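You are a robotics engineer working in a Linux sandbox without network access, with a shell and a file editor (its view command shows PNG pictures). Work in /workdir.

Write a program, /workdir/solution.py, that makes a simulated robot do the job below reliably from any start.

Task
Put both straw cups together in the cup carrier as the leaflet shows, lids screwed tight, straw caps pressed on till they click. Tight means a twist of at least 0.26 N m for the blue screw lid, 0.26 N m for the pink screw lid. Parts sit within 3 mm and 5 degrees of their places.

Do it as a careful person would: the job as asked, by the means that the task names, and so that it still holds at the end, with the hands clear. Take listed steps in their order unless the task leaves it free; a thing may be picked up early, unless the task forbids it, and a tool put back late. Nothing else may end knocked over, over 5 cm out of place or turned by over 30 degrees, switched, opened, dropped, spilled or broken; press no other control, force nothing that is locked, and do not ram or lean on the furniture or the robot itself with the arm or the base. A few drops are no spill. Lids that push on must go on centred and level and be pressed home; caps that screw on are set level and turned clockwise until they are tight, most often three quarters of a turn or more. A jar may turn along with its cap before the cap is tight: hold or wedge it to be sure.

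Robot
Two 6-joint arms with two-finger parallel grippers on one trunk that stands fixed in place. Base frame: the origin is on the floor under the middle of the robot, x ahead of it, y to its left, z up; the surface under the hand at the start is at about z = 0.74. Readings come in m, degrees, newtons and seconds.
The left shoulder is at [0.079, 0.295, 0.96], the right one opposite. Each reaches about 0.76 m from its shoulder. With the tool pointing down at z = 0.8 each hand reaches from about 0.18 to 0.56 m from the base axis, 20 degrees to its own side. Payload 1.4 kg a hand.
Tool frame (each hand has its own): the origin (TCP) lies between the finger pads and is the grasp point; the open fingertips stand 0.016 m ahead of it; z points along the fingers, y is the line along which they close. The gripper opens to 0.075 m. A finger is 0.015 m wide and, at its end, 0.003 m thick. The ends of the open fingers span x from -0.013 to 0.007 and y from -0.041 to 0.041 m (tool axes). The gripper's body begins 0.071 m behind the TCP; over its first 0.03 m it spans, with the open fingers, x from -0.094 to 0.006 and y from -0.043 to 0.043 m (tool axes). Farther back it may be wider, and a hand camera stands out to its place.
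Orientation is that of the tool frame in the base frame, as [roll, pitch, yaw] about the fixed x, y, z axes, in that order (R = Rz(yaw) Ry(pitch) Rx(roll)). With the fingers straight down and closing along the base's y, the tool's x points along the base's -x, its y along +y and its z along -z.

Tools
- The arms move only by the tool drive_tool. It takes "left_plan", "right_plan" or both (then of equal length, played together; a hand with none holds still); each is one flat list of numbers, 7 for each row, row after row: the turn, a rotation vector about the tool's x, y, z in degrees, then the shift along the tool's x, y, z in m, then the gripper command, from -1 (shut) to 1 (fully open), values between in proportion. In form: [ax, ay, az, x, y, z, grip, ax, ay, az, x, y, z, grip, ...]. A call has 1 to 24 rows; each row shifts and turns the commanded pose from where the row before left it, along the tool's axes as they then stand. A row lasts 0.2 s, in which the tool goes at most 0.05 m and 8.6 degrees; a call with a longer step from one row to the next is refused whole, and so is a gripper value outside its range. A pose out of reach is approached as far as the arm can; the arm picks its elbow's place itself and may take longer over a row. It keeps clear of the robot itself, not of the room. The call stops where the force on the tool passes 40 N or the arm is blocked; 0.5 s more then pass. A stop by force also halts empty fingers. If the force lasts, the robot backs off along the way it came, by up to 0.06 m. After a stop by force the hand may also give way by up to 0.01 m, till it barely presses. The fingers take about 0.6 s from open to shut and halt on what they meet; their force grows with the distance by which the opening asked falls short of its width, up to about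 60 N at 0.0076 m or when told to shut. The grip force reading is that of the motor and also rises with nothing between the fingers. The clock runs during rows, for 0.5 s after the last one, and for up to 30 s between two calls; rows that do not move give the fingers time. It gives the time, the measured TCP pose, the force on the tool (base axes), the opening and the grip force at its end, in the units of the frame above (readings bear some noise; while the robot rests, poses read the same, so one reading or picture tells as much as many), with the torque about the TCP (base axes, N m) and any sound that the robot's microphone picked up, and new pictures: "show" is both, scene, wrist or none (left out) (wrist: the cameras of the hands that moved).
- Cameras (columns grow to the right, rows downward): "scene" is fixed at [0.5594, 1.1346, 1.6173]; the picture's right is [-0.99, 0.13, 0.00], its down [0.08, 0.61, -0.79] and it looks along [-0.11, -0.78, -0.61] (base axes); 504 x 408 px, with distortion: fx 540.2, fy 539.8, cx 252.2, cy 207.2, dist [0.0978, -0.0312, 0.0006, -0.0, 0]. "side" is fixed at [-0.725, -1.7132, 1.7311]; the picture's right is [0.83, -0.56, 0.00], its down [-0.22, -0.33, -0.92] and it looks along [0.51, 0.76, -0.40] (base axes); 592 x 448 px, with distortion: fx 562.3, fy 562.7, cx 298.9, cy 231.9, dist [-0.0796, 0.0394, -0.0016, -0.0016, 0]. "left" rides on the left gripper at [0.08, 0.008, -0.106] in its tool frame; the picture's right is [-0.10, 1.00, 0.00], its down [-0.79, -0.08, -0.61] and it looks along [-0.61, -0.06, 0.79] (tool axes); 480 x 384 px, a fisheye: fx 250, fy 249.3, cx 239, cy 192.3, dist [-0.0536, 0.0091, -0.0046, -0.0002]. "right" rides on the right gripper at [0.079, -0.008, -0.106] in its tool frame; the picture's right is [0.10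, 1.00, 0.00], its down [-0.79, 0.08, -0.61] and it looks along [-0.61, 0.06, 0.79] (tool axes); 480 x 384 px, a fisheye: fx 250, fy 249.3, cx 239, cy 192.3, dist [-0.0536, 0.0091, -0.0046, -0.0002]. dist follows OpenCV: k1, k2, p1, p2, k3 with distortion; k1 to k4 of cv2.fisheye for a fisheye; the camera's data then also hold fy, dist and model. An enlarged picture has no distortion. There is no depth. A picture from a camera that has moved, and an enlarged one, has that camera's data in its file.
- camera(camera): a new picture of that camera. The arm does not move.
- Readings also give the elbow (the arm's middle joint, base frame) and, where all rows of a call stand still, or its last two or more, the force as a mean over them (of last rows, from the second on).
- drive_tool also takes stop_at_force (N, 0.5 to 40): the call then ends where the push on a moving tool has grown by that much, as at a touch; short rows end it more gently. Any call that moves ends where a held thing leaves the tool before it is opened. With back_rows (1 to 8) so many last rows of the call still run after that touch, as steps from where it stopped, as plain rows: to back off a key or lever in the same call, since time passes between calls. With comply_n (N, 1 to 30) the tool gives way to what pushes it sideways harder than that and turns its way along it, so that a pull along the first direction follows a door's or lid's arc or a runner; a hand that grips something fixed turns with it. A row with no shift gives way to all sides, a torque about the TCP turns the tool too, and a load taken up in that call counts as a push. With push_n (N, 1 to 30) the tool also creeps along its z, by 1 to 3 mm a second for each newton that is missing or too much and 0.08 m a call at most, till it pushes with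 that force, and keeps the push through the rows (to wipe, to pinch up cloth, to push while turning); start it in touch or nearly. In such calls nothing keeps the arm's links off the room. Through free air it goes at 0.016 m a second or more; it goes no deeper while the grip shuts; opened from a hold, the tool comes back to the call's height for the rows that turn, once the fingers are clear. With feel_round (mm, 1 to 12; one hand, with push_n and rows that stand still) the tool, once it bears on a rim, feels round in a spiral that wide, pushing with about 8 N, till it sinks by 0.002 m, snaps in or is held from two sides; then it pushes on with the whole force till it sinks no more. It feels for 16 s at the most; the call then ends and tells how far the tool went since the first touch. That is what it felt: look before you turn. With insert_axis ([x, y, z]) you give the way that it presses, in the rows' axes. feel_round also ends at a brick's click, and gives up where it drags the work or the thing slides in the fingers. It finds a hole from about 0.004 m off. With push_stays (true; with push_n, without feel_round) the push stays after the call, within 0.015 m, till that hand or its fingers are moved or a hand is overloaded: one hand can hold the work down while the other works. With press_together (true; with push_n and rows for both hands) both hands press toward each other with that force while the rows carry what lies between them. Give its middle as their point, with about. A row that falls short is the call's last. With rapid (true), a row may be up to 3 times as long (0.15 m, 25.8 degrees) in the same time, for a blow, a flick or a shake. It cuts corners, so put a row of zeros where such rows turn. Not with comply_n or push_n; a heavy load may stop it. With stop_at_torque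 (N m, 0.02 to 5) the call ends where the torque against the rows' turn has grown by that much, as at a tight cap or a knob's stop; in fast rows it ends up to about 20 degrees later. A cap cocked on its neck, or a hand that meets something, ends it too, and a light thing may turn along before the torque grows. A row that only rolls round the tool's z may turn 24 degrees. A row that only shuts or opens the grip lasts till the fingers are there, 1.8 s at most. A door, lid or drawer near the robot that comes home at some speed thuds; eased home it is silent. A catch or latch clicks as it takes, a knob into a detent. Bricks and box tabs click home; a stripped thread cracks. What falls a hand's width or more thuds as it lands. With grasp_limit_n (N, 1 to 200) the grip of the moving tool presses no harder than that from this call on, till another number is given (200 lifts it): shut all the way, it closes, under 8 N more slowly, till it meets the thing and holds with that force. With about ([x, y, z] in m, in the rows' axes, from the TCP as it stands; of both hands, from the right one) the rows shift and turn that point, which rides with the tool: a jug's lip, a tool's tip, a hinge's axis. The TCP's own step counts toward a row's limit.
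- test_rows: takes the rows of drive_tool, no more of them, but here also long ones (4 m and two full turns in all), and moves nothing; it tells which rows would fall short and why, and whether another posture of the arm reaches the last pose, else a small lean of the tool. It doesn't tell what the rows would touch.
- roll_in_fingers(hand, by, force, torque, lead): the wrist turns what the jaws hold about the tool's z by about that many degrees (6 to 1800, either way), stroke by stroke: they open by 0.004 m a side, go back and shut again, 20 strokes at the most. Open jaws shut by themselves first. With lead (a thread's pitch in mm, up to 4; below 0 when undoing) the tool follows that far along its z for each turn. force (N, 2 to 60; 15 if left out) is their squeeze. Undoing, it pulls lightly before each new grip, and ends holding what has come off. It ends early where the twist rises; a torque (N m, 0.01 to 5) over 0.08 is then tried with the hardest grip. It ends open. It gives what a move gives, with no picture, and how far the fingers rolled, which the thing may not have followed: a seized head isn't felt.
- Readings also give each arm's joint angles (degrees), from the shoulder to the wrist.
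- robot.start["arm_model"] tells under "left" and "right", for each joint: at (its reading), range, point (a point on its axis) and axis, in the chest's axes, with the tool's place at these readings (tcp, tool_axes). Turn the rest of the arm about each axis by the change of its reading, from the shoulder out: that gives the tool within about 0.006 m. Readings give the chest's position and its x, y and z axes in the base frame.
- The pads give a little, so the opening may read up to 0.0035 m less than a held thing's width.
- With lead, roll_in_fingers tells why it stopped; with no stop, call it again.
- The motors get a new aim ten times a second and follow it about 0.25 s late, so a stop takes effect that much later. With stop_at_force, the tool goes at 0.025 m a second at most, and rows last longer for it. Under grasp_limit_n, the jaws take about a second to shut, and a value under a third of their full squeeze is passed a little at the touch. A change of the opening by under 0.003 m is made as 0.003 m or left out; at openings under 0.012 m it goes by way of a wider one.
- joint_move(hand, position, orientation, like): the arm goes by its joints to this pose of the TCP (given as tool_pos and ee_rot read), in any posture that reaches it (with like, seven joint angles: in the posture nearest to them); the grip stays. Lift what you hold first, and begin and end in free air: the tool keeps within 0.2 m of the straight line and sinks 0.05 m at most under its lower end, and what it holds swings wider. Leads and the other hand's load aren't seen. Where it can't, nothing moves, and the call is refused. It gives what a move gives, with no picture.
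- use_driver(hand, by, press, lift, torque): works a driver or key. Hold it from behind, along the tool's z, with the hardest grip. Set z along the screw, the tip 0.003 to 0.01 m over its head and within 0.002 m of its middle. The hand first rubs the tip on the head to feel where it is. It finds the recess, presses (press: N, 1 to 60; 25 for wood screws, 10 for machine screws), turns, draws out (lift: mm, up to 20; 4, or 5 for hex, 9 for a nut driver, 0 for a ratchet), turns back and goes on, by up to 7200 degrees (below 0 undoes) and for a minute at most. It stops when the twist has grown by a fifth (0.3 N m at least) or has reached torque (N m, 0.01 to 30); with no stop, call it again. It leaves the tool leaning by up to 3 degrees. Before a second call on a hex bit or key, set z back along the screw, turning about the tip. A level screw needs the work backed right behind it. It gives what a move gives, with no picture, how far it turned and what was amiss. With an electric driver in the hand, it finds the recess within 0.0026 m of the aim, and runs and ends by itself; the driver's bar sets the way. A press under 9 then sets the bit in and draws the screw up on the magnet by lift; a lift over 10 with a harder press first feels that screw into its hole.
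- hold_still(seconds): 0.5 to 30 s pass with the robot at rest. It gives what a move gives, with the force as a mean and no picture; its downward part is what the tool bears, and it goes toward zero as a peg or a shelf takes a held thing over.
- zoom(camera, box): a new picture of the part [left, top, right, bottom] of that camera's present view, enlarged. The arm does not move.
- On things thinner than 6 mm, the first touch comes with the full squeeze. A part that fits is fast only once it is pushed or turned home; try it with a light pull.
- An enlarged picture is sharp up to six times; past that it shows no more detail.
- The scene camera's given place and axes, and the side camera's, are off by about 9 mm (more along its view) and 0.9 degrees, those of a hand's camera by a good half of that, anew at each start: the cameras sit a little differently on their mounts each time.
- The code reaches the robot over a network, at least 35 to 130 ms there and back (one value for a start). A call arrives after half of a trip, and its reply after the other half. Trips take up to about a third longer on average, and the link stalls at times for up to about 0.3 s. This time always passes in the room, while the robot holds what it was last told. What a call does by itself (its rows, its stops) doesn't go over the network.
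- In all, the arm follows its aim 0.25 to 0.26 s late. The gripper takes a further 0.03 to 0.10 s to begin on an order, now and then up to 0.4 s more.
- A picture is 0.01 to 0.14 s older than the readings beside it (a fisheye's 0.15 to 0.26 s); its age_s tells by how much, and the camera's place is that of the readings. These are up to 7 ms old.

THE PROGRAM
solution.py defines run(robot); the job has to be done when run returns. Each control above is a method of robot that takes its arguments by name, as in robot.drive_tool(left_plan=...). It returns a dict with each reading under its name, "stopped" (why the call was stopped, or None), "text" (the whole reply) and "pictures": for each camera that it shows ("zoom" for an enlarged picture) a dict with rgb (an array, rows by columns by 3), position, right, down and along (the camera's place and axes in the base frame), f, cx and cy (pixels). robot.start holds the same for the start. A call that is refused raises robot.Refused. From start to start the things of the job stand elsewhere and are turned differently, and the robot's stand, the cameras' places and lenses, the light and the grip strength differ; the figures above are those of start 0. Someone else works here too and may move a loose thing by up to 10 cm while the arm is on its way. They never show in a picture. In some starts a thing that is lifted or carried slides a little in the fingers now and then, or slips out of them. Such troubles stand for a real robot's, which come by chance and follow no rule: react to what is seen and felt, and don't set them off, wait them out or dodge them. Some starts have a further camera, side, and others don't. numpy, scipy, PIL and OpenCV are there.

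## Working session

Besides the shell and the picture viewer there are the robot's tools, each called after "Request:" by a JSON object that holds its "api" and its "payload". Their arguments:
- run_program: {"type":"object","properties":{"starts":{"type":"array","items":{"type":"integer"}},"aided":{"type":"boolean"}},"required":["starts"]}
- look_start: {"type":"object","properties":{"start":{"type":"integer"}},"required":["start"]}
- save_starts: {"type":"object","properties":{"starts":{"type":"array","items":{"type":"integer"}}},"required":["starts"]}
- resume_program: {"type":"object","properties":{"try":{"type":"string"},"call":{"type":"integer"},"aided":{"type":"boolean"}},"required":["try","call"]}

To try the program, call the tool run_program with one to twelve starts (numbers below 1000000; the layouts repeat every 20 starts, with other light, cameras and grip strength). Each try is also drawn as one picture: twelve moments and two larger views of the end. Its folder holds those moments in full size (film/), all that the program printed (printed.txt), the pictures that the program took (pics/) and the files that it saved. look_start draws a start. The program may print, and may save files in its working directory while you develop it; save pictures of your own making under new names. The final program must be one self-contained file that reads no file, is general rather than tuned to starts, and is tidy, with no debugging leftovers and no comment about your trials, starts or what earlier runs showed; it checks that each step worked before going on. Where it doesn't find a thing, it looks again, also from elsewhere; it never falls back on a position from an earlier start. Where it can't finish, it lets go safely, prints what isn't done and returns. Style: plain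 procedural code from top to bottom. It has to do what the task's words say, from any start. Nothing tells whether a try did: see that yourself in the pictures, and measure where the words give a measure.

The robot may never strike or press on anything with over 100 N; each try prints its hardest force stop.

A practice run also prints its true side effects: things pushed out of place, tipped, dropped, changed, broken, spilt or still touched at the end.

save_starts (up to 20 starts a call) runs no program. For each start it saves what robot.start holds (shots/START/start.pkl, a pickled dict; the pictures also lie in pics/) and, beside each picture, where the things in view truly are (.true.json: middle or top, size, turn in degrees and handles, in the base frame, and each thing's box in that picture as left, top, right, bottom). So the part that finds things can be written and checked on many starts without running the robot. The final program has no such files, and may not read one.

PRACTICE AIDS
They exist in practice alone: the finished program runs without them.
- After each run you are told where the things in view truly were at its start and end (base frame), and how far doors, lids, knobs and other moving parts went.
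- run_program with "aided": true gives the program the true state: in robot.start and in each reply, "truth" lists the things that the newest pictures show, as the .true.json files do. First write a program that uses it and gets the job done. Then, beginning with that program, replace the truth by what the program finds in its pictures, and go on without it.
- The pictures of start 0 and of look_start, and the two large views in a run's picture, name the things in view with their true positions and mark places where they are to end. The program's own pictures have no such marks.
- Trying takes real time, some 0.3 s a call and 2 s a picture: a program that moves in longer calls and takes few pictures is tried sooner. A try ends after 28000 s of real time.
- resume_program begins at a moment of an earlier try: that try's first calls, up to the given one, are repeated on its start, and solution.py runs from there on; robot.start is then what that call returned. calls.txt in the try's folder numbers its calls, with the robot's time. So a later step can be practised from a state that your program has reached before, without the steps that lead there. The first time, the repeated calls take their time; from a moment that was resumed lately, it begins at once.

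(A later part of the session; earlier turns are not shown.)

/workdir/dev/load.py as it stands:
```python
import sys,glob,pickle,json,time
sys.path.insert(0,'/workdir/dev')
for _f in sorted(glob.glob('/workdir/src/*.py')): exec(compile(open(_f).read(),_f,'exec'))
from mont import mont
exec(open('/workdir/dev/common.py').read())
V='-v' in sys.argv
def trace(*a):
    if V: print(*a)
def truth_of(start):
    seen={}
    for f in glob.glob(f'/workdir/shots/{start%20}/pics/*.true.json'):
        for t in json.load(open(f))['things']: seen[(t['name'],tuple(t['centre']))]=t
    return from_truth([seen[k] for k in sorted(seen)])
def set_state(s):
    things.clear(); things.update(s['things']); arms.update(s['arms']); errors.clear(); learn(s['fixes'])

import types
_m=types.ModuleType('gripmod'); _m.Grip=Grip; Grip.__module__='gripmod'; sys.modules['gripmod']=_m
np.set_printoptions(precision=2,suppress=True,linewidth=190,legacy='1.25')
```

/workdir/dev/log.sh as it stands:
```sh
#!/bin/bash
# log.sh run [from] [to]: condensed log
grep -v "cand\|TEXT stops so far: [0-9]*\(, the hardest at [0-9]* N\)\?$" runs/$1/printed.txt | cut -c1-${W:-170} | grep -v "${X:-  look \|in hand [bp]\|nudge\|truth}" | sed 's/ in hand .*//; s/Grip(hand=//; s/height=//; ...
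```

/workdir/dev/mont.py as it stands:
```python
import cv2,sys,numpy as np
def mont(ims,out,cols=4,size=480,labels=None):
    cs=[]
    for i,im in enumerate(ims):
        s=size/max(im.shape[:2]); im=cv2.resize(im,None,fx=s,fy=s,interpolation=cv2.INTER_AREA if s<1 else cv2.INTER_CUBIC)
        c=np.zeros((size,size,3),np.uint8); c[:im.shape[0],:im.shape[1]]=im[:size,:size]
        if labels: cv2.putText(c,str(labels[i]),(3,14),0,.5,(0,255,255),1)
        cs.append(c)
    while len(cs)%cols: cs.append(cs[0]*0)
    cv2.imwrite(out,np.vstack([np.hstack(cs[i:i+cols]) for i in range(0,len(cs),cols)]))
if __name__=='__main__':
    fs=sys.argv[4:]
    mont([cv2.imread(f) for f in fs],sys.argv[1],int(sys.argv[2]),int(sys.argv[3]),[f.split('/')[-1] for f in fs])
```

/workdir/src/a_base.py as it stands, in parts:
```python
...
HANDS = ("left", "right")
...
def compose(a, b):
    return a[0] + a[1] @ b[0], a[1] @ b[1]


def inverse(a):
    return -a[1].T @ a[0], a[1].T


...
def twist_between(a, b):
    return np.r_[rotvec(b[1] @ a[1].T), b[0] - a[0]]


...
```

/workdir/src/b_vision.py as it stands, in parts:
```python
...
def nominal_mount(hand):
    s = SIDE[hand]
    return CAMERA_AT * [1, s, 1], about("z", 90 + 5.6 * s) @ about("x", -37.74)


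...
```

```bash
cd /workdir; cat dev/t29.py dev/t31.py dev/t32.py dev/t35.py dev/common.py; ls runs/019_start45 | head -80; X=zzzz W=200 dev/log.sh 019_start45 | sed -n 1,30p
```

```text
exec(open('/workdir/dev/load.py').read())
_fit=fit; LAST={}
def fit(views,doubt,items,*a):
    r=_fit(views,doubt,items,*a); LAST['items']=items
    if V and len(items)>1:
        d=twist_between(views[0]['expected'],views[0]['tool']); print('   fit',a[0],np.r_[np.degrees(d[:3]),1000*d[3:]].round(1),'prior',np.r_[np.degrees(np.diag(doubt)[:3]**.5),1000*np.diag(doubt)[3:]**.5].round(1),brief(items))
    return r
def brief(items): return ' '.join(f"{i['name'].replace('blue ','b').replace('pink ','p')}:{i['shown'][0]}/{support(i):.1f}" for i in items if i['shown'][0]>=15)
def load_view(path):
    st,v,tr=pickle.load(open(path,'rb')); set_state(st); v.setdefault('other',np.zeros((0,4)))
    return v,tr
def marked(v,k,items,size=480,crop=None):
    pic=v['pictures'][k]; cam=compose(v['tool'],v['mount'])
    P,own,off,st,sl=match(dict(v,pictures=[pic]),items,[],2)
    h,w=pic['rgb'].shape[:2]; c,r=crop or (np.array([w,h])/2,max(h,w)/2); sc=size/2/r
    M=np.array([[sc,0,size/2-c[0]*sc],[0,sc,size/2-c[1]*sc]]); im=cv2.warpAffine(pic['rgb'][:,:,::-1].copy(),M,(size,size),flags=cv2.INTER_CUBIC)
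    for u,o,g in zip(pixels(pic,cam,P),off,st): cv2.circle(im,tuple(np.round((M@[*u,1])*16).astype(int)),18,(0,255,0) if g>0 and abs(o)<1 else (255,0,0),-1,cv2.LINE_AA,4)
    return im[::-1,::-1].copy()
if __name__=='__main__' and sys.argv[0].endswith('t29.py'):
    tiles=[]
    for n in [a for a in sys.argv[2:] if a[0]!='-']:
        v,tr=load_view(f'/workdir/runs/{sys.argv[1]}/view_{int(n.rstrip("zb")):03d}.pkl'); t0=time.time(); m=take_in(v)
        items=[trial_item(v,k) for k in known(v['hand']) if k!='leaflet']
        print(n,f'{time.time()-t0:.2f}s',brief(LAST['items']),m)
        if n[-1]!='z': tiles.append(marked(v,0,items,480))
        if n[-1] in 'zb': tiles.append(marked(v,len(v['pictures'])-1,items,480))
    mont(tiles,'/workdir/v/s.jpg',min(3,len(tiles)),480)
exec(open('/workdir/dev/load.py').read())
run_,hand,a,b=sys.argv[1],sys.argv[2],int(sys.argv[3]),int(sys.argv[4])
log=pickle.load(open(f'/workdir/runs/{run_}/log.pkl','rb'))
for n,name,r,aims in log:
    if a<=n<=b and name not in('camera','zoom'):
        q=joints_read(r,hand); d=twist_between(tool_at(hand,q),tool_at(hand,aims[hand]))
        print(n,'t',r['time_s'],'q',q.round(1),'aim-q',(aims[hand]-q).round(1),'d',np.degrees(d[:3]).round(1),(1000*d[3:]).round(0),'F',r[hand+'_ft_force'],'T',r[hand+'_torque'],'gap',r[hand+'_finger_gap'],(r['stopped'] or '')[:0]+('STOP' if r['stopped'] else ''))
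exec(open('/workdir/dev/load.py').read())
run_=sys.argv[1]; a=int(sys.argv[2]); c=sys.argv[3]
for f in sorted(glob.glob(f'/workdir/runs/{run_}/view_*.pkl')):
    n=int(f[-7:-4])
    if n<a: continue
    s,v,tr=pickle.load(open(f,'rb'))
    T={t['name']:t for t in tr}
    l,cu,b=T.get(c+' screw lid'),T.get(c+' cup'),T.get(c+' bumper')
    if l and cu: print(n,'lid',l['centre'],l['foot_top_z'],l['yaw'],l['tilt'],'cup',cu['centre'],cu['yaw'],cu['tilt'],'rel',round((l['yaw']-cu['yaw'])%360,2),'bumper',b and b['yaw'])
print(l)
exec(open('/workdir/dev/t29.py').read())
# map error of one thing over the views of a run
run_,name,a,b=sys.argv[1],sys.argv[2],int(sys.argv[3]),int(sys.argv[4])
tn={'carrier':'cup carrier','stand':'straw stand'}.get(name,name.replace(' lid',' screw lid').replace(' cap',' straw cap'))
T=None
for f in sorted(glob.glob(f'/workdir/runs/{run_}/view_*.pkl')):
    n=int(f[-7:-4])
    if not a<=n<=b: continue
    v,tr=load_view(f); t=things[name]; p0=t['pose']; d0=np.diag(t['doubt'])**.5; take_in(v); p=t['pose']
    T=([x for x in tr if x['name']==tn] or [T])[0]; it=[i for i in LAST['items'] if i['name']==name]
    yaw=lambda R: round(np.degrees(np.arctan2(R[1,0],R[0,0])),1)
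    print(n,v['hand'][0],'before',1000*p0[0],yaw(p0[1]),'sd',np.r_[np.degrees(d0[:3]),1000*d0[3:]].round(1),'after',1000*p[0],yaw(p[1]),round(angle(p[1][:,2],UP),1),brief(it),'| true',T and (T['centre'][:2],T['foot_top_z'][0],T['yaw'],T['tilt']))
np.set_printoptions(precision=2,suppress=True,linewidth=170,legacy='1.25')
def init_arms(r):
    errors.clear();things.clear()
    for h in HANDS:
        q=joints_read(r,h)
        arms[h]=dict(q=q,aim=q+SAG,lag=np.zeros(6),travel=np.zeros(6),mount=nominal_mount(h),balance=np.ones(3,np.float32),gap=.075,grip=1.)
def from_truth(truth):
    out={}
    for t in truth:
        n=t['name']; kind=n.split()[-1]; c=np.array(t['centre'])
        if kind not in (*PROFILE,'carrier','stand','leaflet'): continue
        col=n.split()[0] if n[:4] in COLOURS else 'wood' if kind=='stand' else 'white'
        R=about('z',t['yaw']); p=np.array([c[0],c[1],t['foot_top_z'][0]])
        if kind=='cap' and t['tilt']>45: R=R@about('y',-90); p=c-R[:,2]*.012
        if kind=='leaflet': p=p+R@[0,-.0965,0]; R=R@about('x',60)
        if kind=='stand': R=R
        name=f'{col} {kind}' if col in COLOURS else kind
        if kind=='basket': name='pink basket' if 'blue basket' in out else 'blue basket'
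        out[name]=dict(kind=kind,colour=col,pose=(p,R),on='stand' if kind=='straw' else None,held=None,lost=False)
        out[name]['doubt']=freedom(out[name],.5,.5)
    if 'stand' not in out:
        for t in out.values(): t['on']=None
    return out
def draw(pic,camera,items,sc=2):
    im=cv2.resize(pic['rgb'][:,:,::-1],None,fx=sc,fy=sc,interpolation=cv2.INTER_CUBIC)
    for o in items:
        W=edges_of(o,camera[0])[0]; ok=~hidden(W,camera[0],items)&((W-camera[0])@camera[1][:,2]>.02)
        for u in pixels(pic,camera,W[ok]):
            if 0<=u[0]<pic['rgb'].shape[1]-1 and 0<=u[1]<pic['rgb'].shape[0]-1 and ('free' not in pic or pic['free'][int(u[1]+.5),int(u[0]+.5)]): cv2.circle(im,tuple(np.round(((u+.5)*sc-.5)*16).astype(int)),14,(0,255,255) if o.get('held') else (0,255,0),-1,cv2.LINE_AA,4)
    return im
calls.txt
film
film.png
log.pkl
pics
printed.txt
solution.py
state_123.pkl
state_126.pkl
state_15.pkl
state_154.pkl
state_215.pkl
state_245.pkl
state_276.pkl
state_41.pkl
state_69.pkl
view_019.pkl
view_022.pkl
view_026.pkl
view_029.pkl
view_033.pkl
view_036.pkl
view_041.pkl
view_044.pkl
view_046.pkl
view_051.pkl
view_054.pkl
view_058.pkl
view_061.pkl
view_064.pkl
view_069.pkl
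view_072.pkl
view_074.pkl
view_080.pkl
view_083.pkl
view_090.pkl
view_095.pkl
view_099.pkl
view_104.pkl
view_111.pkl
view_114.pkl
view_118.pkl
view_123.pkl
view_126.pkl
view_129.pkl
view_131.pkl
view_137.pkl
view_140.pkl
view_145.pkl
view_149.pkl
view_154.pkl
view_158.pkl
view_160.pkl
view_165.pkl
view_168.pkl
view_174.pkl
view_177.pkl
view_181.pkl
view_185.pkl
view_188.pkl
view_193.pkl
view_198.pkl
view_203.pkl
view_207.pkl
view_210.pkl
view_215.pkl
view_219.pkl
view_221.pkl
view_225.pkl
view_228.pkl
view_234.pkl
view_237.pkl
view_240.pkl
view_245.pkl
view_248.pkl
view_250.pkl
view_255.pkl
view_258.pkl
view_263.pkl
view_268.pkl
[15 13s] STATE surveyed
[15 13s] plan blue bumper 0.0 'right', 0.025, tilt=10) 45 None
[19 42s]   look r innov [-0.2  0.3 -0.1  0.1 -2.5 -1.6] carrier:160/1.0 bbumper:292/0.8 bcup:19/0.8 blid:52/0.9 bcap:36/1.0 
[22 45s]   look r innov [-0.1 -0.1  0.1 -0.4 -0.2 -0.3] carrier:128/1.0 bbumper:146/0.7 blid:20/1.0 bcap:35/1.0 
[26 48s]   
[26 48s]   look r innov [-0.   0.1  0.  -0.7  0.4 -1.4] carrier:155/1.0 bbumper:237/0.7 bcup:10/0.9 blid:19/1.0 bcap:35/0.9 
[29 51s]   
[29 51s]   look r innov [-0.1 -0.3  0.2 -0.4  1.5 -0.2] carrier:339/1.0 stand:97/0.7 bbumper:199/0.8 blid:106/0.8 bstraw:82/1.0 bcap:10/0.8 pstraw:25/1.0 pcap:15/0.4 
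[29 51s] align blue bumper [-4.01 -3.7  16.21] 0.6
        truth blue bumper [0.457, -0.089] z0.773 yaw 156 t1 | cup carrier [0.452, -0.14] z0.74 yaw -90 t0
[33 53s]   look r innov [ 0.1 -0.1 -0.1  0.8 -0.5  0.5] carrier:336/1.0 stand:89/0.7 bbumper:231/0.7 blid:106/0.8 bstraw:83/1.0 pstraw:18/0.9 
[33 53s] align blue bumper [ 0.53 -0.77  4.1 ] 0.0
        truth blue bumper [0.457, -0.088] z0.761 yaw 156 t2 | cup carrier [0.452, -0.14] z0.74 yaw -90 t0
[36 55s]   look r innov [ 0.1 -0.1  0.   0.3  0.3  0.3] carrier:322/0.9 stand:87/0.7 bbumper:177/0.7 blid:105/0.8 bstraw:66/1.0 pstraw:16/1.0 
[36 55s] entering blue bumper [-2.37 -2.31 -6.61] [-6.8 -4.   1. ]
        truth blue bumper [0.453, -0.09] z0.749 yaw 156 t3 | cup carrier [0.452, -0.14] z0.74 yaw -90 t0
[37 56s] down blue bumper [-1.78 -0.26 -0.85] [ 5.4  3.4 -0.5]
[41 59s]   look r innov [-0.1  0.  -0.1  0.1 -0.8 -1. ] carrier:335/1.0 stand:96/0.8 bbumper:224/0.8 blid:102/0.9 bstraw:82/1.0 bcap:32/1.0 pstraw:26/1.0 pcap:16/0.6 
[41 59s] STATE blue bumper False
        truth blue bumper [0.453, -0.089] z0.745 yaw 156 t0
[41 59s] settled? blue bumper [-1.75 -1.34 -1.07] 1.1
[41 59s] STATE blue bumper True
        truth blue bumper [0.453, -0.089] z0.745 yaw 156 t0
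[41 59s] plan pink bumper 0.0 'right', 0.025, tilt=15) -30 None
[44 65s]   look r innov [ 0.6  0.1  0.6  2.5  1.4 -1. ] stand:20/0.9 pbumper:292/0.7 pcup:154/0.9 pbasket:77/0.9 pstraw:10/0.8 
[46 67s]   look r innov [-0.  -0.  -0.   0.7  0.7 -0.2] pbumper:146/0.8 pcup:91/0.8 pbasket:66/1.0 
[51 71s]   
[51 71s]   look r innov [ 0.1  0.3 -0.1 -0.7  0.1 -1.1] stand:15/1.0 pbumper:225/0.7 pcup:150/0.8 pbasket:72/1.0 pcap:42/0.9 
[54 75s]   
[54 75s]   look r innov [0.1 0.4 0.  0.1 0.2 0.6] carrier:315/0.9 stand:59/0.9 bbumper:101/0.7 bbasket:109/0.8 blid:91/0.8 bstraw:16/0.9 pbumper:186/0.7 pcup:117/0.8 pcap:36/0.7 
```

```bash
cd /workdir; dev/log.sh 019_start45 | head -150
```

```text
[15 13s] STATE surveyed
[15 13s] plan blue bumper 0.0 'right', 0.025, tilt=10) 45 None
[29 51s] align blue bumper [-4.01 -3.7  16.21] 0.6
[33 53s] align blue bumper [ 0.53 -0.77  4.1 ] 0.0
[36 55s] entering blue bumper [-2.37 -2.31 -6.61] [-6.8 -4.   1. ]
[37 56s] down blue bumper [-1.78 -0.26 -0.85] [ 5.4  3.4 -0.5]
[41 59s] STATE blue bumper False
[41 59s] settled? blue bumper [-1.75 -1.34 -1.07] 1.1
[41 59s] STATE blue bumper True
[41 59s] plan pink bumper 0.0 'right', 0.025, tilt=15) -30 None
[54 75s] align pink bumper [-9.24  1.76 16.04] 0.6
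[58 78s] align pink bumper [ 0.24 -1.05  3.76] 0.1
[61 79s] align pink bumper [ 0.09 -0.78  3.71] 0.1
[64 81s] entering pink bumper [-3.44 -1.66 -7.03] [-2.  -1.3  1.3]
[65 82s] down pink bumper [ 0.65 -0.31  1.03] [ 4.8  0.8 -0.7]
[69 85s] STATE pink bumper False
[69 85s] settled? pink bumper [ 0.14 -0.83 -0.21] 0.5
[69 85s] STATE pink bumper True
[69 85s] plan blue cup 0.4 'right', 0.066, tilt=-5) 45 None
[83 102s] align blue cup [-2.04 -5.91  9.1 ] 0.8
[90 108s] align blue cup [ 2.77 -0.89  4.59] 0.7
[95 112s] align blue cup [-0.46 -0.25  2.11] 0.7
[99 115s] entering blue cup [-0.75 -0.89 -3.48] [-2.  -1.   2.4]
[100 117s] down blue cup [ 2.14 -0.07  3.76] [ 0.1 -1.   1.2]
[101 118s] down blue cup [1.76 0.54 3.95] [-0.3 -0.3  1.1]
[104 119s] align blue cup [-5.15 -2.91 17.22] 0.4
[111 126s] align blue cup [1.19 0.24 3.67] 0.2
[114 127s] align blue cup [0.08 0.06 4.4 ] 0.3
[118 130s] entering blue cup [ 0.44 -0.33 -4.28] [1.5 0.5 2.6]
[119 132s] down blue cup [ 2.3   0.48 -0.14] [8.6 3.6 1.1]
[123 135s] STATE blue cup False
[126 139s] settled? blue cup [ 0.62  0.48 -0.38] 1.2
[126 139s] STATE blue cup True
[126 139s] plan pink cup 0.0 'right', 0.066, tilt=10) 0 None
[140 154s] align pink cup [-5.5  -1.05 18.18] 0.5
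[145 157s] align pink cup [ 0.59 -0.79  1.6 ] 0.4
[149 159s] entering pink cup [ 1.01 -0.26 -4.52] [-2.1 -0.4  1.4]
[150 161s] down pink cup [1.88 0.03 1.66] [6.1 2.  2.8]
[154 164s] STATE pink cup False
[154 164s] settled? pink cup [ 0.58 -0.14  0.05] 0.2
[154 164s] STATE pink cup True
[154 164s] plan blue basket 0.9 'left', 0.075, tilt=30) -15 None
[168 183s] align blue basket [-3.41  1.02 14.97] 0.4
[174 187s] align blue basket [-0.49 -2.69  3.54] 0.5
[177 189s] align blue basket [ 0.27 -1.    3.26] 0.6
[181 191s] align blue basket [-0.52  0.82  4.81] 0.5
[185 193s] entering blue basket [ 0.01  0.62 -2.53] [-1.5  1.9 -0.3]
[188 195s] align blue basket [-2.    3.09 14.06] 1.3
[193 198s] align blue basket [2.67 0.6  1.25] 0.2
[198 202s] align blue basket [ 0.38 -0.97  7.3 ] 0.5
[203 205s] align blue basket [ 0.39 -0.85  6.56] 0.5
[207 207s] entering blue basket [-0.54 -0.63 -7.25] [-4.7  4.7 -1.6]
[210 209s] entering blue basket [ -0.59  -1.21 -21.45] [ 5.1 -5.6  0.3]
[211 211s] down blue basket [ 2.61 -3.1   6.23] [ 1.3 -0.7  4. ]
[215 214s] STATE blue basket False
[215 214s] settled? blue basket [ 0.45 -0.11  0.61] 0.2
[215 214s] STATE blue basket True
[215 214s] plan pink basket 0.0 'right', 0.075, tilt=10) -15 None
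[228 232s] align pink basket [-3.59  2.14 16.01] 0.8
[234 237s] align pink basket [ 0.16 -0.05  2.07] 0.2
[237 238s] entering pink basket [-1.1  -0.34 -5.18] [-2.5 -0.6  0.1]
[240 240s] entering pink basket [  0.26   1.25 -15.21] [6.1 1.8 0.2]
[241 242s] down pink basket [ 1.03 -0.08  3.25] [0.2 1.2 1.4]
[245 245s] STATE pink basket False
[245 245s] settled? pink basket [-0.19  0.45 -0.12] 0.3
[245 245s] STATE pink basket True
[245 245s] plan blue lid 4.0 'right', 0.012, tilt=35) 45 None
[258 261s] align blue lid [ 0.16 -5.89 17.25] 0.5
[263 265s] align blue lid [0.64 1.98 1.74] 0.3
[268 268s] align blue lid [ 0.71 -0.1   1.97] 1.9
[271 270s] entering blue lid [-0.87 -0.65 -5.34] [-0.8  0.   0.4]
[272 272s] down blue lid [0.96 2.37 5.98] [2.7 1.1 6. ]
[276 275s] STATE blue lid False
[276 275s] settled? blue lid [ 0.03 -0.18  6.46] 1.0
[276 275s] screw 'right', 0.012, tilt=10) 500 280
[287 293s]    firm 38 [ 0.4  0.1 29.6] [ 0.16 -0.19  0.04]
[288 295s]    TEXT stops so far: 1 | stopped in row 5 (right hand): the arm was blocked; the commanded pose is now the measured one
blue lid: stopped in row 5 (right hand): the arm was blocked; the commanded pose is now the measured one
[291 299s] settled? blue lid [0.01 0.7  5.6 ] 0.0
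[291 299s] screw 'right', 0.012, tilt=10) 500 280
[303 321s]    firm 38 [-2.8 -1.6 27.3] [ 0.24 -0.31  0.08]
[304 322s]    TEXT stops so far: 2 | stopped in row 4 (right hand): the arm was blocked; the commanded pose is now the measured one
blue lid: stopped in row 4 (right hand): the arm was blocked; the commanded pose is now the measured one
[307 326s] settled? blue lid [-3.23  0.6   5.25] 0.0
[307 326s] screw 'right', 0.012, tilt=10) 500 280
[320 350s]    firm 38 [-0.5  1.  30.3] [ 0.01 -0.19  0.26]
[321 351s]    TEXT stops so far: 3 | stopped in row 5 (right hand): the arm was blocked; the commanded pose is now the measured one
blue lid: stopped in row 5 (right hand): the arm was blocked; the commanded pose is now the measured one
[324 355s] settled? blue lid [-0.66 -0.2   4.97] 0.0
[324 355s] screw 'right', 0.012, tilt=10) 490 280
[336 377s]    firm 38 [-2.  -0.1 29.6] [ 0.16 -0.37  0.29]
[337 379s]    TEXT stops so far: 4 | stopped in row 5 (right hand): the arm was blocked; the commanded pose is now the measured one
blue lid: stopped in row 5 (right hand): the arm was blocked; the commanded pose is now the measured one
[340 383s] settled? blue lid [-1.62  0.85  4.71] 0.0
blue lid: it cannot be turned tight
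[340 383s] real 1548
Traceback (most recent call last):
  File "solution.py", line 1994, in run
    try: f(robot)
         ~^^^^^^^
  File "solution.py", line 1942, in run
    if (BASE[name] == "carrier" or things[BASE[name]].get("home")) and assemble(robot, name):
                                                                       ~~~~~~~~^^^^^^^^^^^^^
  File "solution.py", line 1913, in assemble
    recover(robot, name)
    ~~~~~~~^^^^^^^^^^^^^
  File "solution.py", line 2004, in recover
    DEV['troubles']+=1; return _recover(robot,name)
                               ~~~~~~~~^^^^^^^^^^^^
  File "solution.py", line 1872, in recover
    set_gap(robot, hand, max(arms[hand]["gap"], opening(part["kind"])))
    ~~~~~~~^^^^^^^^^^^^^^^^^^^^^^^^^^^^^^^^^^^^^^^^^^^^^^^^^^^^^^^^^^^^
  File "solution.py", line 901, in set_gap
    send(robot, {hand: []}, rows)
    ~~~~^^^^^^^^^^^^^^^^^^^^^^^^^
  File "solution.py", line 801, in send
    reply = robot.drive_tool(**{hand + "_plan": np.ravel(rows[i:i + 24]).tolist() for hand, rows in plans.items()},
  File "solution.py", line 1975, in call
    if DEV['t']>DEV['limit'] or DEV['troubles']>DEV['most']: raise RuntimeError('dev limit')
                                                             ^^^^^^^^^^^^^^^^^^^^^^^^^^^^^^^
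RuntimeError: dev limit
```

```bash
cd /workdir; export OMP_NUM_THREADS=1 OPENBLAS_NUM_THREADS=1; cat > dev/t37.py <<'E'
exec(open('/workdir/dev/load.py').read())
log=pickle.load(open(f'/workdir/runs/019_start40/log.pkl','rb'))
for n,name,r,aims in log[14:24]: print(n,name,list(r.keys())[:6],r.get('time_s'))
for run_ in('019_start40','019_start45'):
  D=[]
  for f in sorted(glob.glob(f'/workdir/runs/{run_}/view_*.pkl')):
    s,v,tr=pickle.load(open(f,'rb')); p=v['raw'][0]
    cam=(np.array(p['position']),np.array([p['right'],p['down'],p['along']]).T)
    m=compose(inverse(v['read']),cam); D.append((int(f[-7:-4]),v['hand'],m))
  for h in HANDS:
    ms=[d for d in D if d[1]==h]; T=np.array([twist_between(nominal_mount(h),d[2]) for d in ms]); med=np.median(T,0); print(run_,h,np.r_[np.degrees(med[:3]),1000*med[3:]])
    for d,t in zip(ms,T):
        e=t-med
        if np.linalg.norm(e[:3])>np.radians(.12) or np.linalg.norm(e[3:])>.0005: print('  ',d[0],np.r_[np.degrees(e[:3]),1000*e[3:]])
print({k:v for k,v in p.items() if k!='rgb'})
E
python3 dev/t37.py; X=zzzz W=220 dev/log.sh 019_start45 | sed -n '/^\[83 /,/^\[126 /p' | grep -v "^\[[0-9]* [0-9]*s\] *$"
```

```text
15 camera ['stopped', 'taken'] None
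16 drive_tool ['stopped', 'time_s', 'left_tool_pos', 'left_ee_rot', 'left_ft_force', 'left_mean force'] 38.6
17 drive_tool ['stopped', 'time_s', 'left_tool_pos', 'left_ee_rot', 'left_ft_force', 'left_mean force'] 42.1
18 camera ['stopped', 'taken'] None
19 zoom ['stopped', '2.60 times; it has an f, cx and cy of its own'] None
20 drive_tool ['stopped', 'time_s', 'left_tool_pos', 'left_ee_rot', 'left_ft_force', 'left_torque'] 44.1
21 camera ['stopped', 'taken'] None
22 drive_tool ['stopped', 'time_s', 'left_tool_pos', 'left_ee_rot', 'left_ft_force', 'left_torque'] 45.3
23 drive_tool ['stopped', 'time_s', 'left_tool_pos', 'left_ee_rot', 'left_ft_force', 'left_torque'] 46.3
24 drive_tool ['stopped', 'time_s', 'left_tool_pos', 'left_ee_rot', 'left_ft_force', 'left_mean force'] 47.8
019_start40 left [ 0.04  0.02 -0.04  0.42 -0.25 -0.47]
   137 [ 0.14  0.67 -0.01  1.13 -0.07  1.7 ]
   153 [-0.02 -0.   -0.05 -0.46 -0.08 -0.23]
   163 [ 0.02  0.01 -0.01  0.14  0.53  0.37]
   224 [ 0.05  0.05  0.05 -0.04  0.04  0.81]
   227 [0.02 0.01 0.05 0.1  0.53 0.21]
   239 [-0.04 -0.06  0.07 -0.41 -0.35  0.28]
   295 [-0.07  0.01 -0.01  0.12  0.96 -0.23]
019_start40 right [-0.02  0.04 -0.01  0.42  0.09  0.13]
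   246 [ 0.09  0.01 -0.01  0.56 -0.14  0.01]
   255 [ 0.04  0.05 -0.05 -0.31 -0.36 -0.41]
   341 [ 0.03 -0.13 -0.04 -0.3  -0.21 -0.84]
   373 [ 0.02 -0.08  0.01 -0.3   0.23  0.42]
   384 [ 0.03 -0.01  0.05 -0.19  0.69 -0.06]
   433 [-0.07  0.04 -0.09 -0.39  0.2   0.26]
019_start45 left [-0.02 -0.08 -0.04  0.18  0.32 -0.25]
   210 [-0.03 -0.02 -0.02  0.39  0.37  0.  ]
019_start45 right [ 0.05 -0.03 -0.02  0.05  0.19  0.4 ]
   44 [-0.03 -0.09  0.01  0.19  0.57  0.13]
   64 [ 0.06 -0.01  0.   -0.08  0.53  0.05]
   114 [ 0.   -0.09 -0.   -0.12  0.61 -0.07]
   126 [-0.11 -0.1  -0.02  0.17 -0.08  0.02]
   221 [ 0.01 -0.09  0.04 -0.01  0.4   0.46]
   228 [ 0.07 -0.04  0.03  0.1   0.5  -0.04]
   255 [ 0.06  0.1  -0.03  0.43  0.3   0.19]
   271 [-0.07  0.05 -0.06  0.34 -0.4   0.05]
   279 [-0.06  0.15  0.03  0.2  -0.47  0.14]
   281 [-0.08  0.1   0.    0.09 -0.7   0.23]
   295 [-0.11  0.06  0.05  0.33 -0.64  0.19]
   297 [-0.05  0.14  0.05  0.26 -0.33 -0.11]
   311 [-0.04  0.13  0.03  0.13 -0.68  0.03]
   313 [-0.01  0.14  0.03  0.12 -0.26 -0.04]
   328 [-0.05  0.12  0.    0.15 -0.28 -0.17]
   330 [-0.09  0.11  0.    0.1  -0.62 -0.14]
{'position': array([ 0.53, -0.15,  0.95]), 'right': array([-0.65, -0.76, -0.04]), 'down': array([-0.54,  0.42,  0.73]), 'along': array([-0.54,  0.49, -0.69]), 'f': 250.0, 'cx': 239.0, 'cy': 192.3, 'fy': 249.3, 'dist': array([-0.05,  0.01, -0.  , -0.  ]), 'model': 'fisheye', 'age_s': 0.208}
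[83 102s]   look r innov [-0.4 -0.1  0.3  0.4 -0.3 -2.4] carrier:269/0.9 stand:17/0.8 bbumper:112/0.6 bcup:188/0.7 bbasket:15/1.0 bstraw:16/1.0 pbumper:75/0.7 pcup:147/0.9 plid:105/0.8 MISSING {'pink basket': 82}
[83 102s] align blue cup [-2.04 -5.91  9.1 ] 0.8
        truth blue cup [0.453, -0.093] z0.787 yaw -102 t1 | blue bumper [0.453, -0.089] z0.745 yaw 156 t0
[85 106s]    nudge [-0.61  0.06  5.9 ] [ 0.    0.    0.   -0.13  0.    0.34]
[86 106s]    nudge [-0.78 -0.08  5.72] [ 0.    0.    0.   -0.15  0.    0.26]
[87 107s]    nudge [-0.79 -0.18  5.72] [ 0.    0.    0.   -0.15  0.    0.15]
[90 108s]   look r innov [-0.1 -0.1 -0.3  0.6 -1.4  0. ] carrier:276/0.9 stand:17/1.0 bbumper:120/0.7 bcup:186/0.8 bbasket:22/1.0 bstraw:14/0.9 pbumper:83/0.6 pcup:159/0.9 plid:89/0.8 
[90 108s] align blue cup [ 2.77 -0.89  4.59] 0.7
        truth blue cup [0.456, -0.089] z0.782 yaw -101 t0 | blue bumper [0.453, -0.089] z0.745 yaw 156 t0
[90 108s]    nudge [ 2.77 -0.89  4.59] [0.   0.   0.48 0.   0.44 0.  ]
[91 110s]    nudge [0.9  0.32 2.82] [0.   0.   0.22 0.   0.   0.  ]
[92 111s]    nudge [0.68 0.57 2.33] [0.   0.   0.   0.   0.04 1.03]
[95 112s]   look r innov [ 0.  -0.1  0.   0.6 -0.1  0.2] carrier:268/0.9 stand:16/0.9 bbumper:108/0.5 bcup:185/0.7 bbasket:26/1.0 bstraw:10/1.0 pbumper:76/0.6 pcup:158/0.8 plid:90/0.9 
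[95 112s] align blue cup [-0.46 -0.25  2.11] 0.7
        truth blue cup [0.452, -0.089] z0.779 yaw -100 t1 | blue bumper [0.453, -0.089] z0.745 yaw 156 t0
[99 115s]   look r innov [ 0.  -0.  -0.   0.   0.1  0. ] carrier:252/0.9 stand:14/0.9 bbumper:92/0.4 bcup:160/0.7 bbasket:21/1.0 pbumper:71/0.6 pcup:156/0.9 plid:89/0.8 
[99 115s] entering blue cup [-0.75 -0.89 -3.48] [-2.  -1.   2.4]
        truth blue cup [0.451, -0.09] z0.774 yaw -100 t1 | blue bumper [0.453, -0.089] z0.745 yaw 156 t2
[100 117s] down blue cup [ 2.14 -0.07  3.76] [ 0.1 -1.   1.2]
[101 118s] down blue cup [1.76 0.54 3.95] [-0.3 -0.3  1.1]
[104 119s]   look r innov [ 0.1 -0.1 -0.   0.5  0.1 -0.9] carrier:268/0.9 stand:17/0.8 bbumper:112/0.8 bcup:187/0.7 bbasket:31/1.0 bstraw:17/1.0 pbumper:86/0.6 pcup:156/0.9 plid:105/0.8 
[104 119s] align blue cup [-5.15 -2.91 17.22] 0.4
        truth blue cup [0.453, -0.088] z0.795 yaw -101 t0 | blue bumper [0.453, -0.088] z0.745 yaw 157 t0
[106 122s]    nudge [0.98 0.28 1.68] [0.   0.   0.   0.   0.14 1.19]
[107 124s]    nudge [1.86 0.74 1.14] [0.   0.   0.   0.35 0.   0.  ]
[108 125s]    nudge [-1.7  -0.66  0.91] [ 0.    0.   -0.42  0.    0.    0.  ]
[111 126s]   look r innov [-0.1  0.1 -0.  -0.2 -0.2  0.2] carrier:256/1.0 stand:16/0.9 bbumper:114/0.7 bcup:185/0.8 bbasket:26/1.0 pbumper:83/0.7 pcup:158/0.8 plid:89/0.8 
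[111 126s] align blue cup [1.19 0.24 3.67] 0.2
        truth blue cup [0.455, -0.087] z0.782 yaw -100 t1 | blue bumper [0.453, -0.088] z0.745 yaw 157 t0
[111 126s]    nudge [1.19 0.24 3.67] [ 0.    0.    0.    0.23  0.   -0.27]
[114 127s]   look r innov [ 0.1 -0.2  0.1  0.5  0.3  0.3] carrier:265/0.9 stand:16/0.9 bbumper:112/0.7 bcup:184/0.8 bbasket:24/1.0 pbumper:79/0.6 pcup:158/0.8 plid:92/0.8 
[114 127s] align blue cup [0.08 0.06 4.4 ] 0.3
        truth blue cup [0.454, -0.087] z0.782 yaw -100 t1 | blue bumper [0.453, -0.088] z0.745 yaw 157 t0
[118 130s]   look r innov [-0.   0.1 -0.1 -0.2 -0.3  0.1] carrier:245/0.9 stand:13/0.9 bbumper:114/0.5 bcup:157/0.8 bbasket:15/0.9 pbumper:73/0.6 pcup:156/0.8 plid:91/0.9 
[118 130s] entering blue cup [ 0.44 -0.33 -4.28] [1.5 0.5 2.6]
        truth blue cup [0.452, -0.087] z0.772 yaw -101 t2 | blue bumper [0.452, -0.088] z0.745 yaw 157 t1
[119 132s] down blue cup [ 2.3   0.48 -0.14] [8.6 3.6 1.1]
[123 135s]   look r innov [ 0.1  0.   0.1  0.1  0.2 -1.1] carrier:261/0.9 stand:59/0.7 bbumper:110/0.5 bcup:250/0.8 bbasket:21/1.0 bstraw:11/1.0 pbumper:61/0.6 pcup:124/0.9 plid:98/0.8 
[123 135s] STATE blue cup False
        truth blue cup [0.452, -0.087] z0.749 yaw -101 t0
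[126 139s]   look r innov [ 0.5  0.3  0.2  1.9  0.1 -0.9] carrier:134/1.0 stand:102/0.9 bstraw:43/1.0 pbumper:109/0.7 pcup:143/1.0 plid:150/0.6 pstraw:79/1.0 pcap:18/0.7 
```

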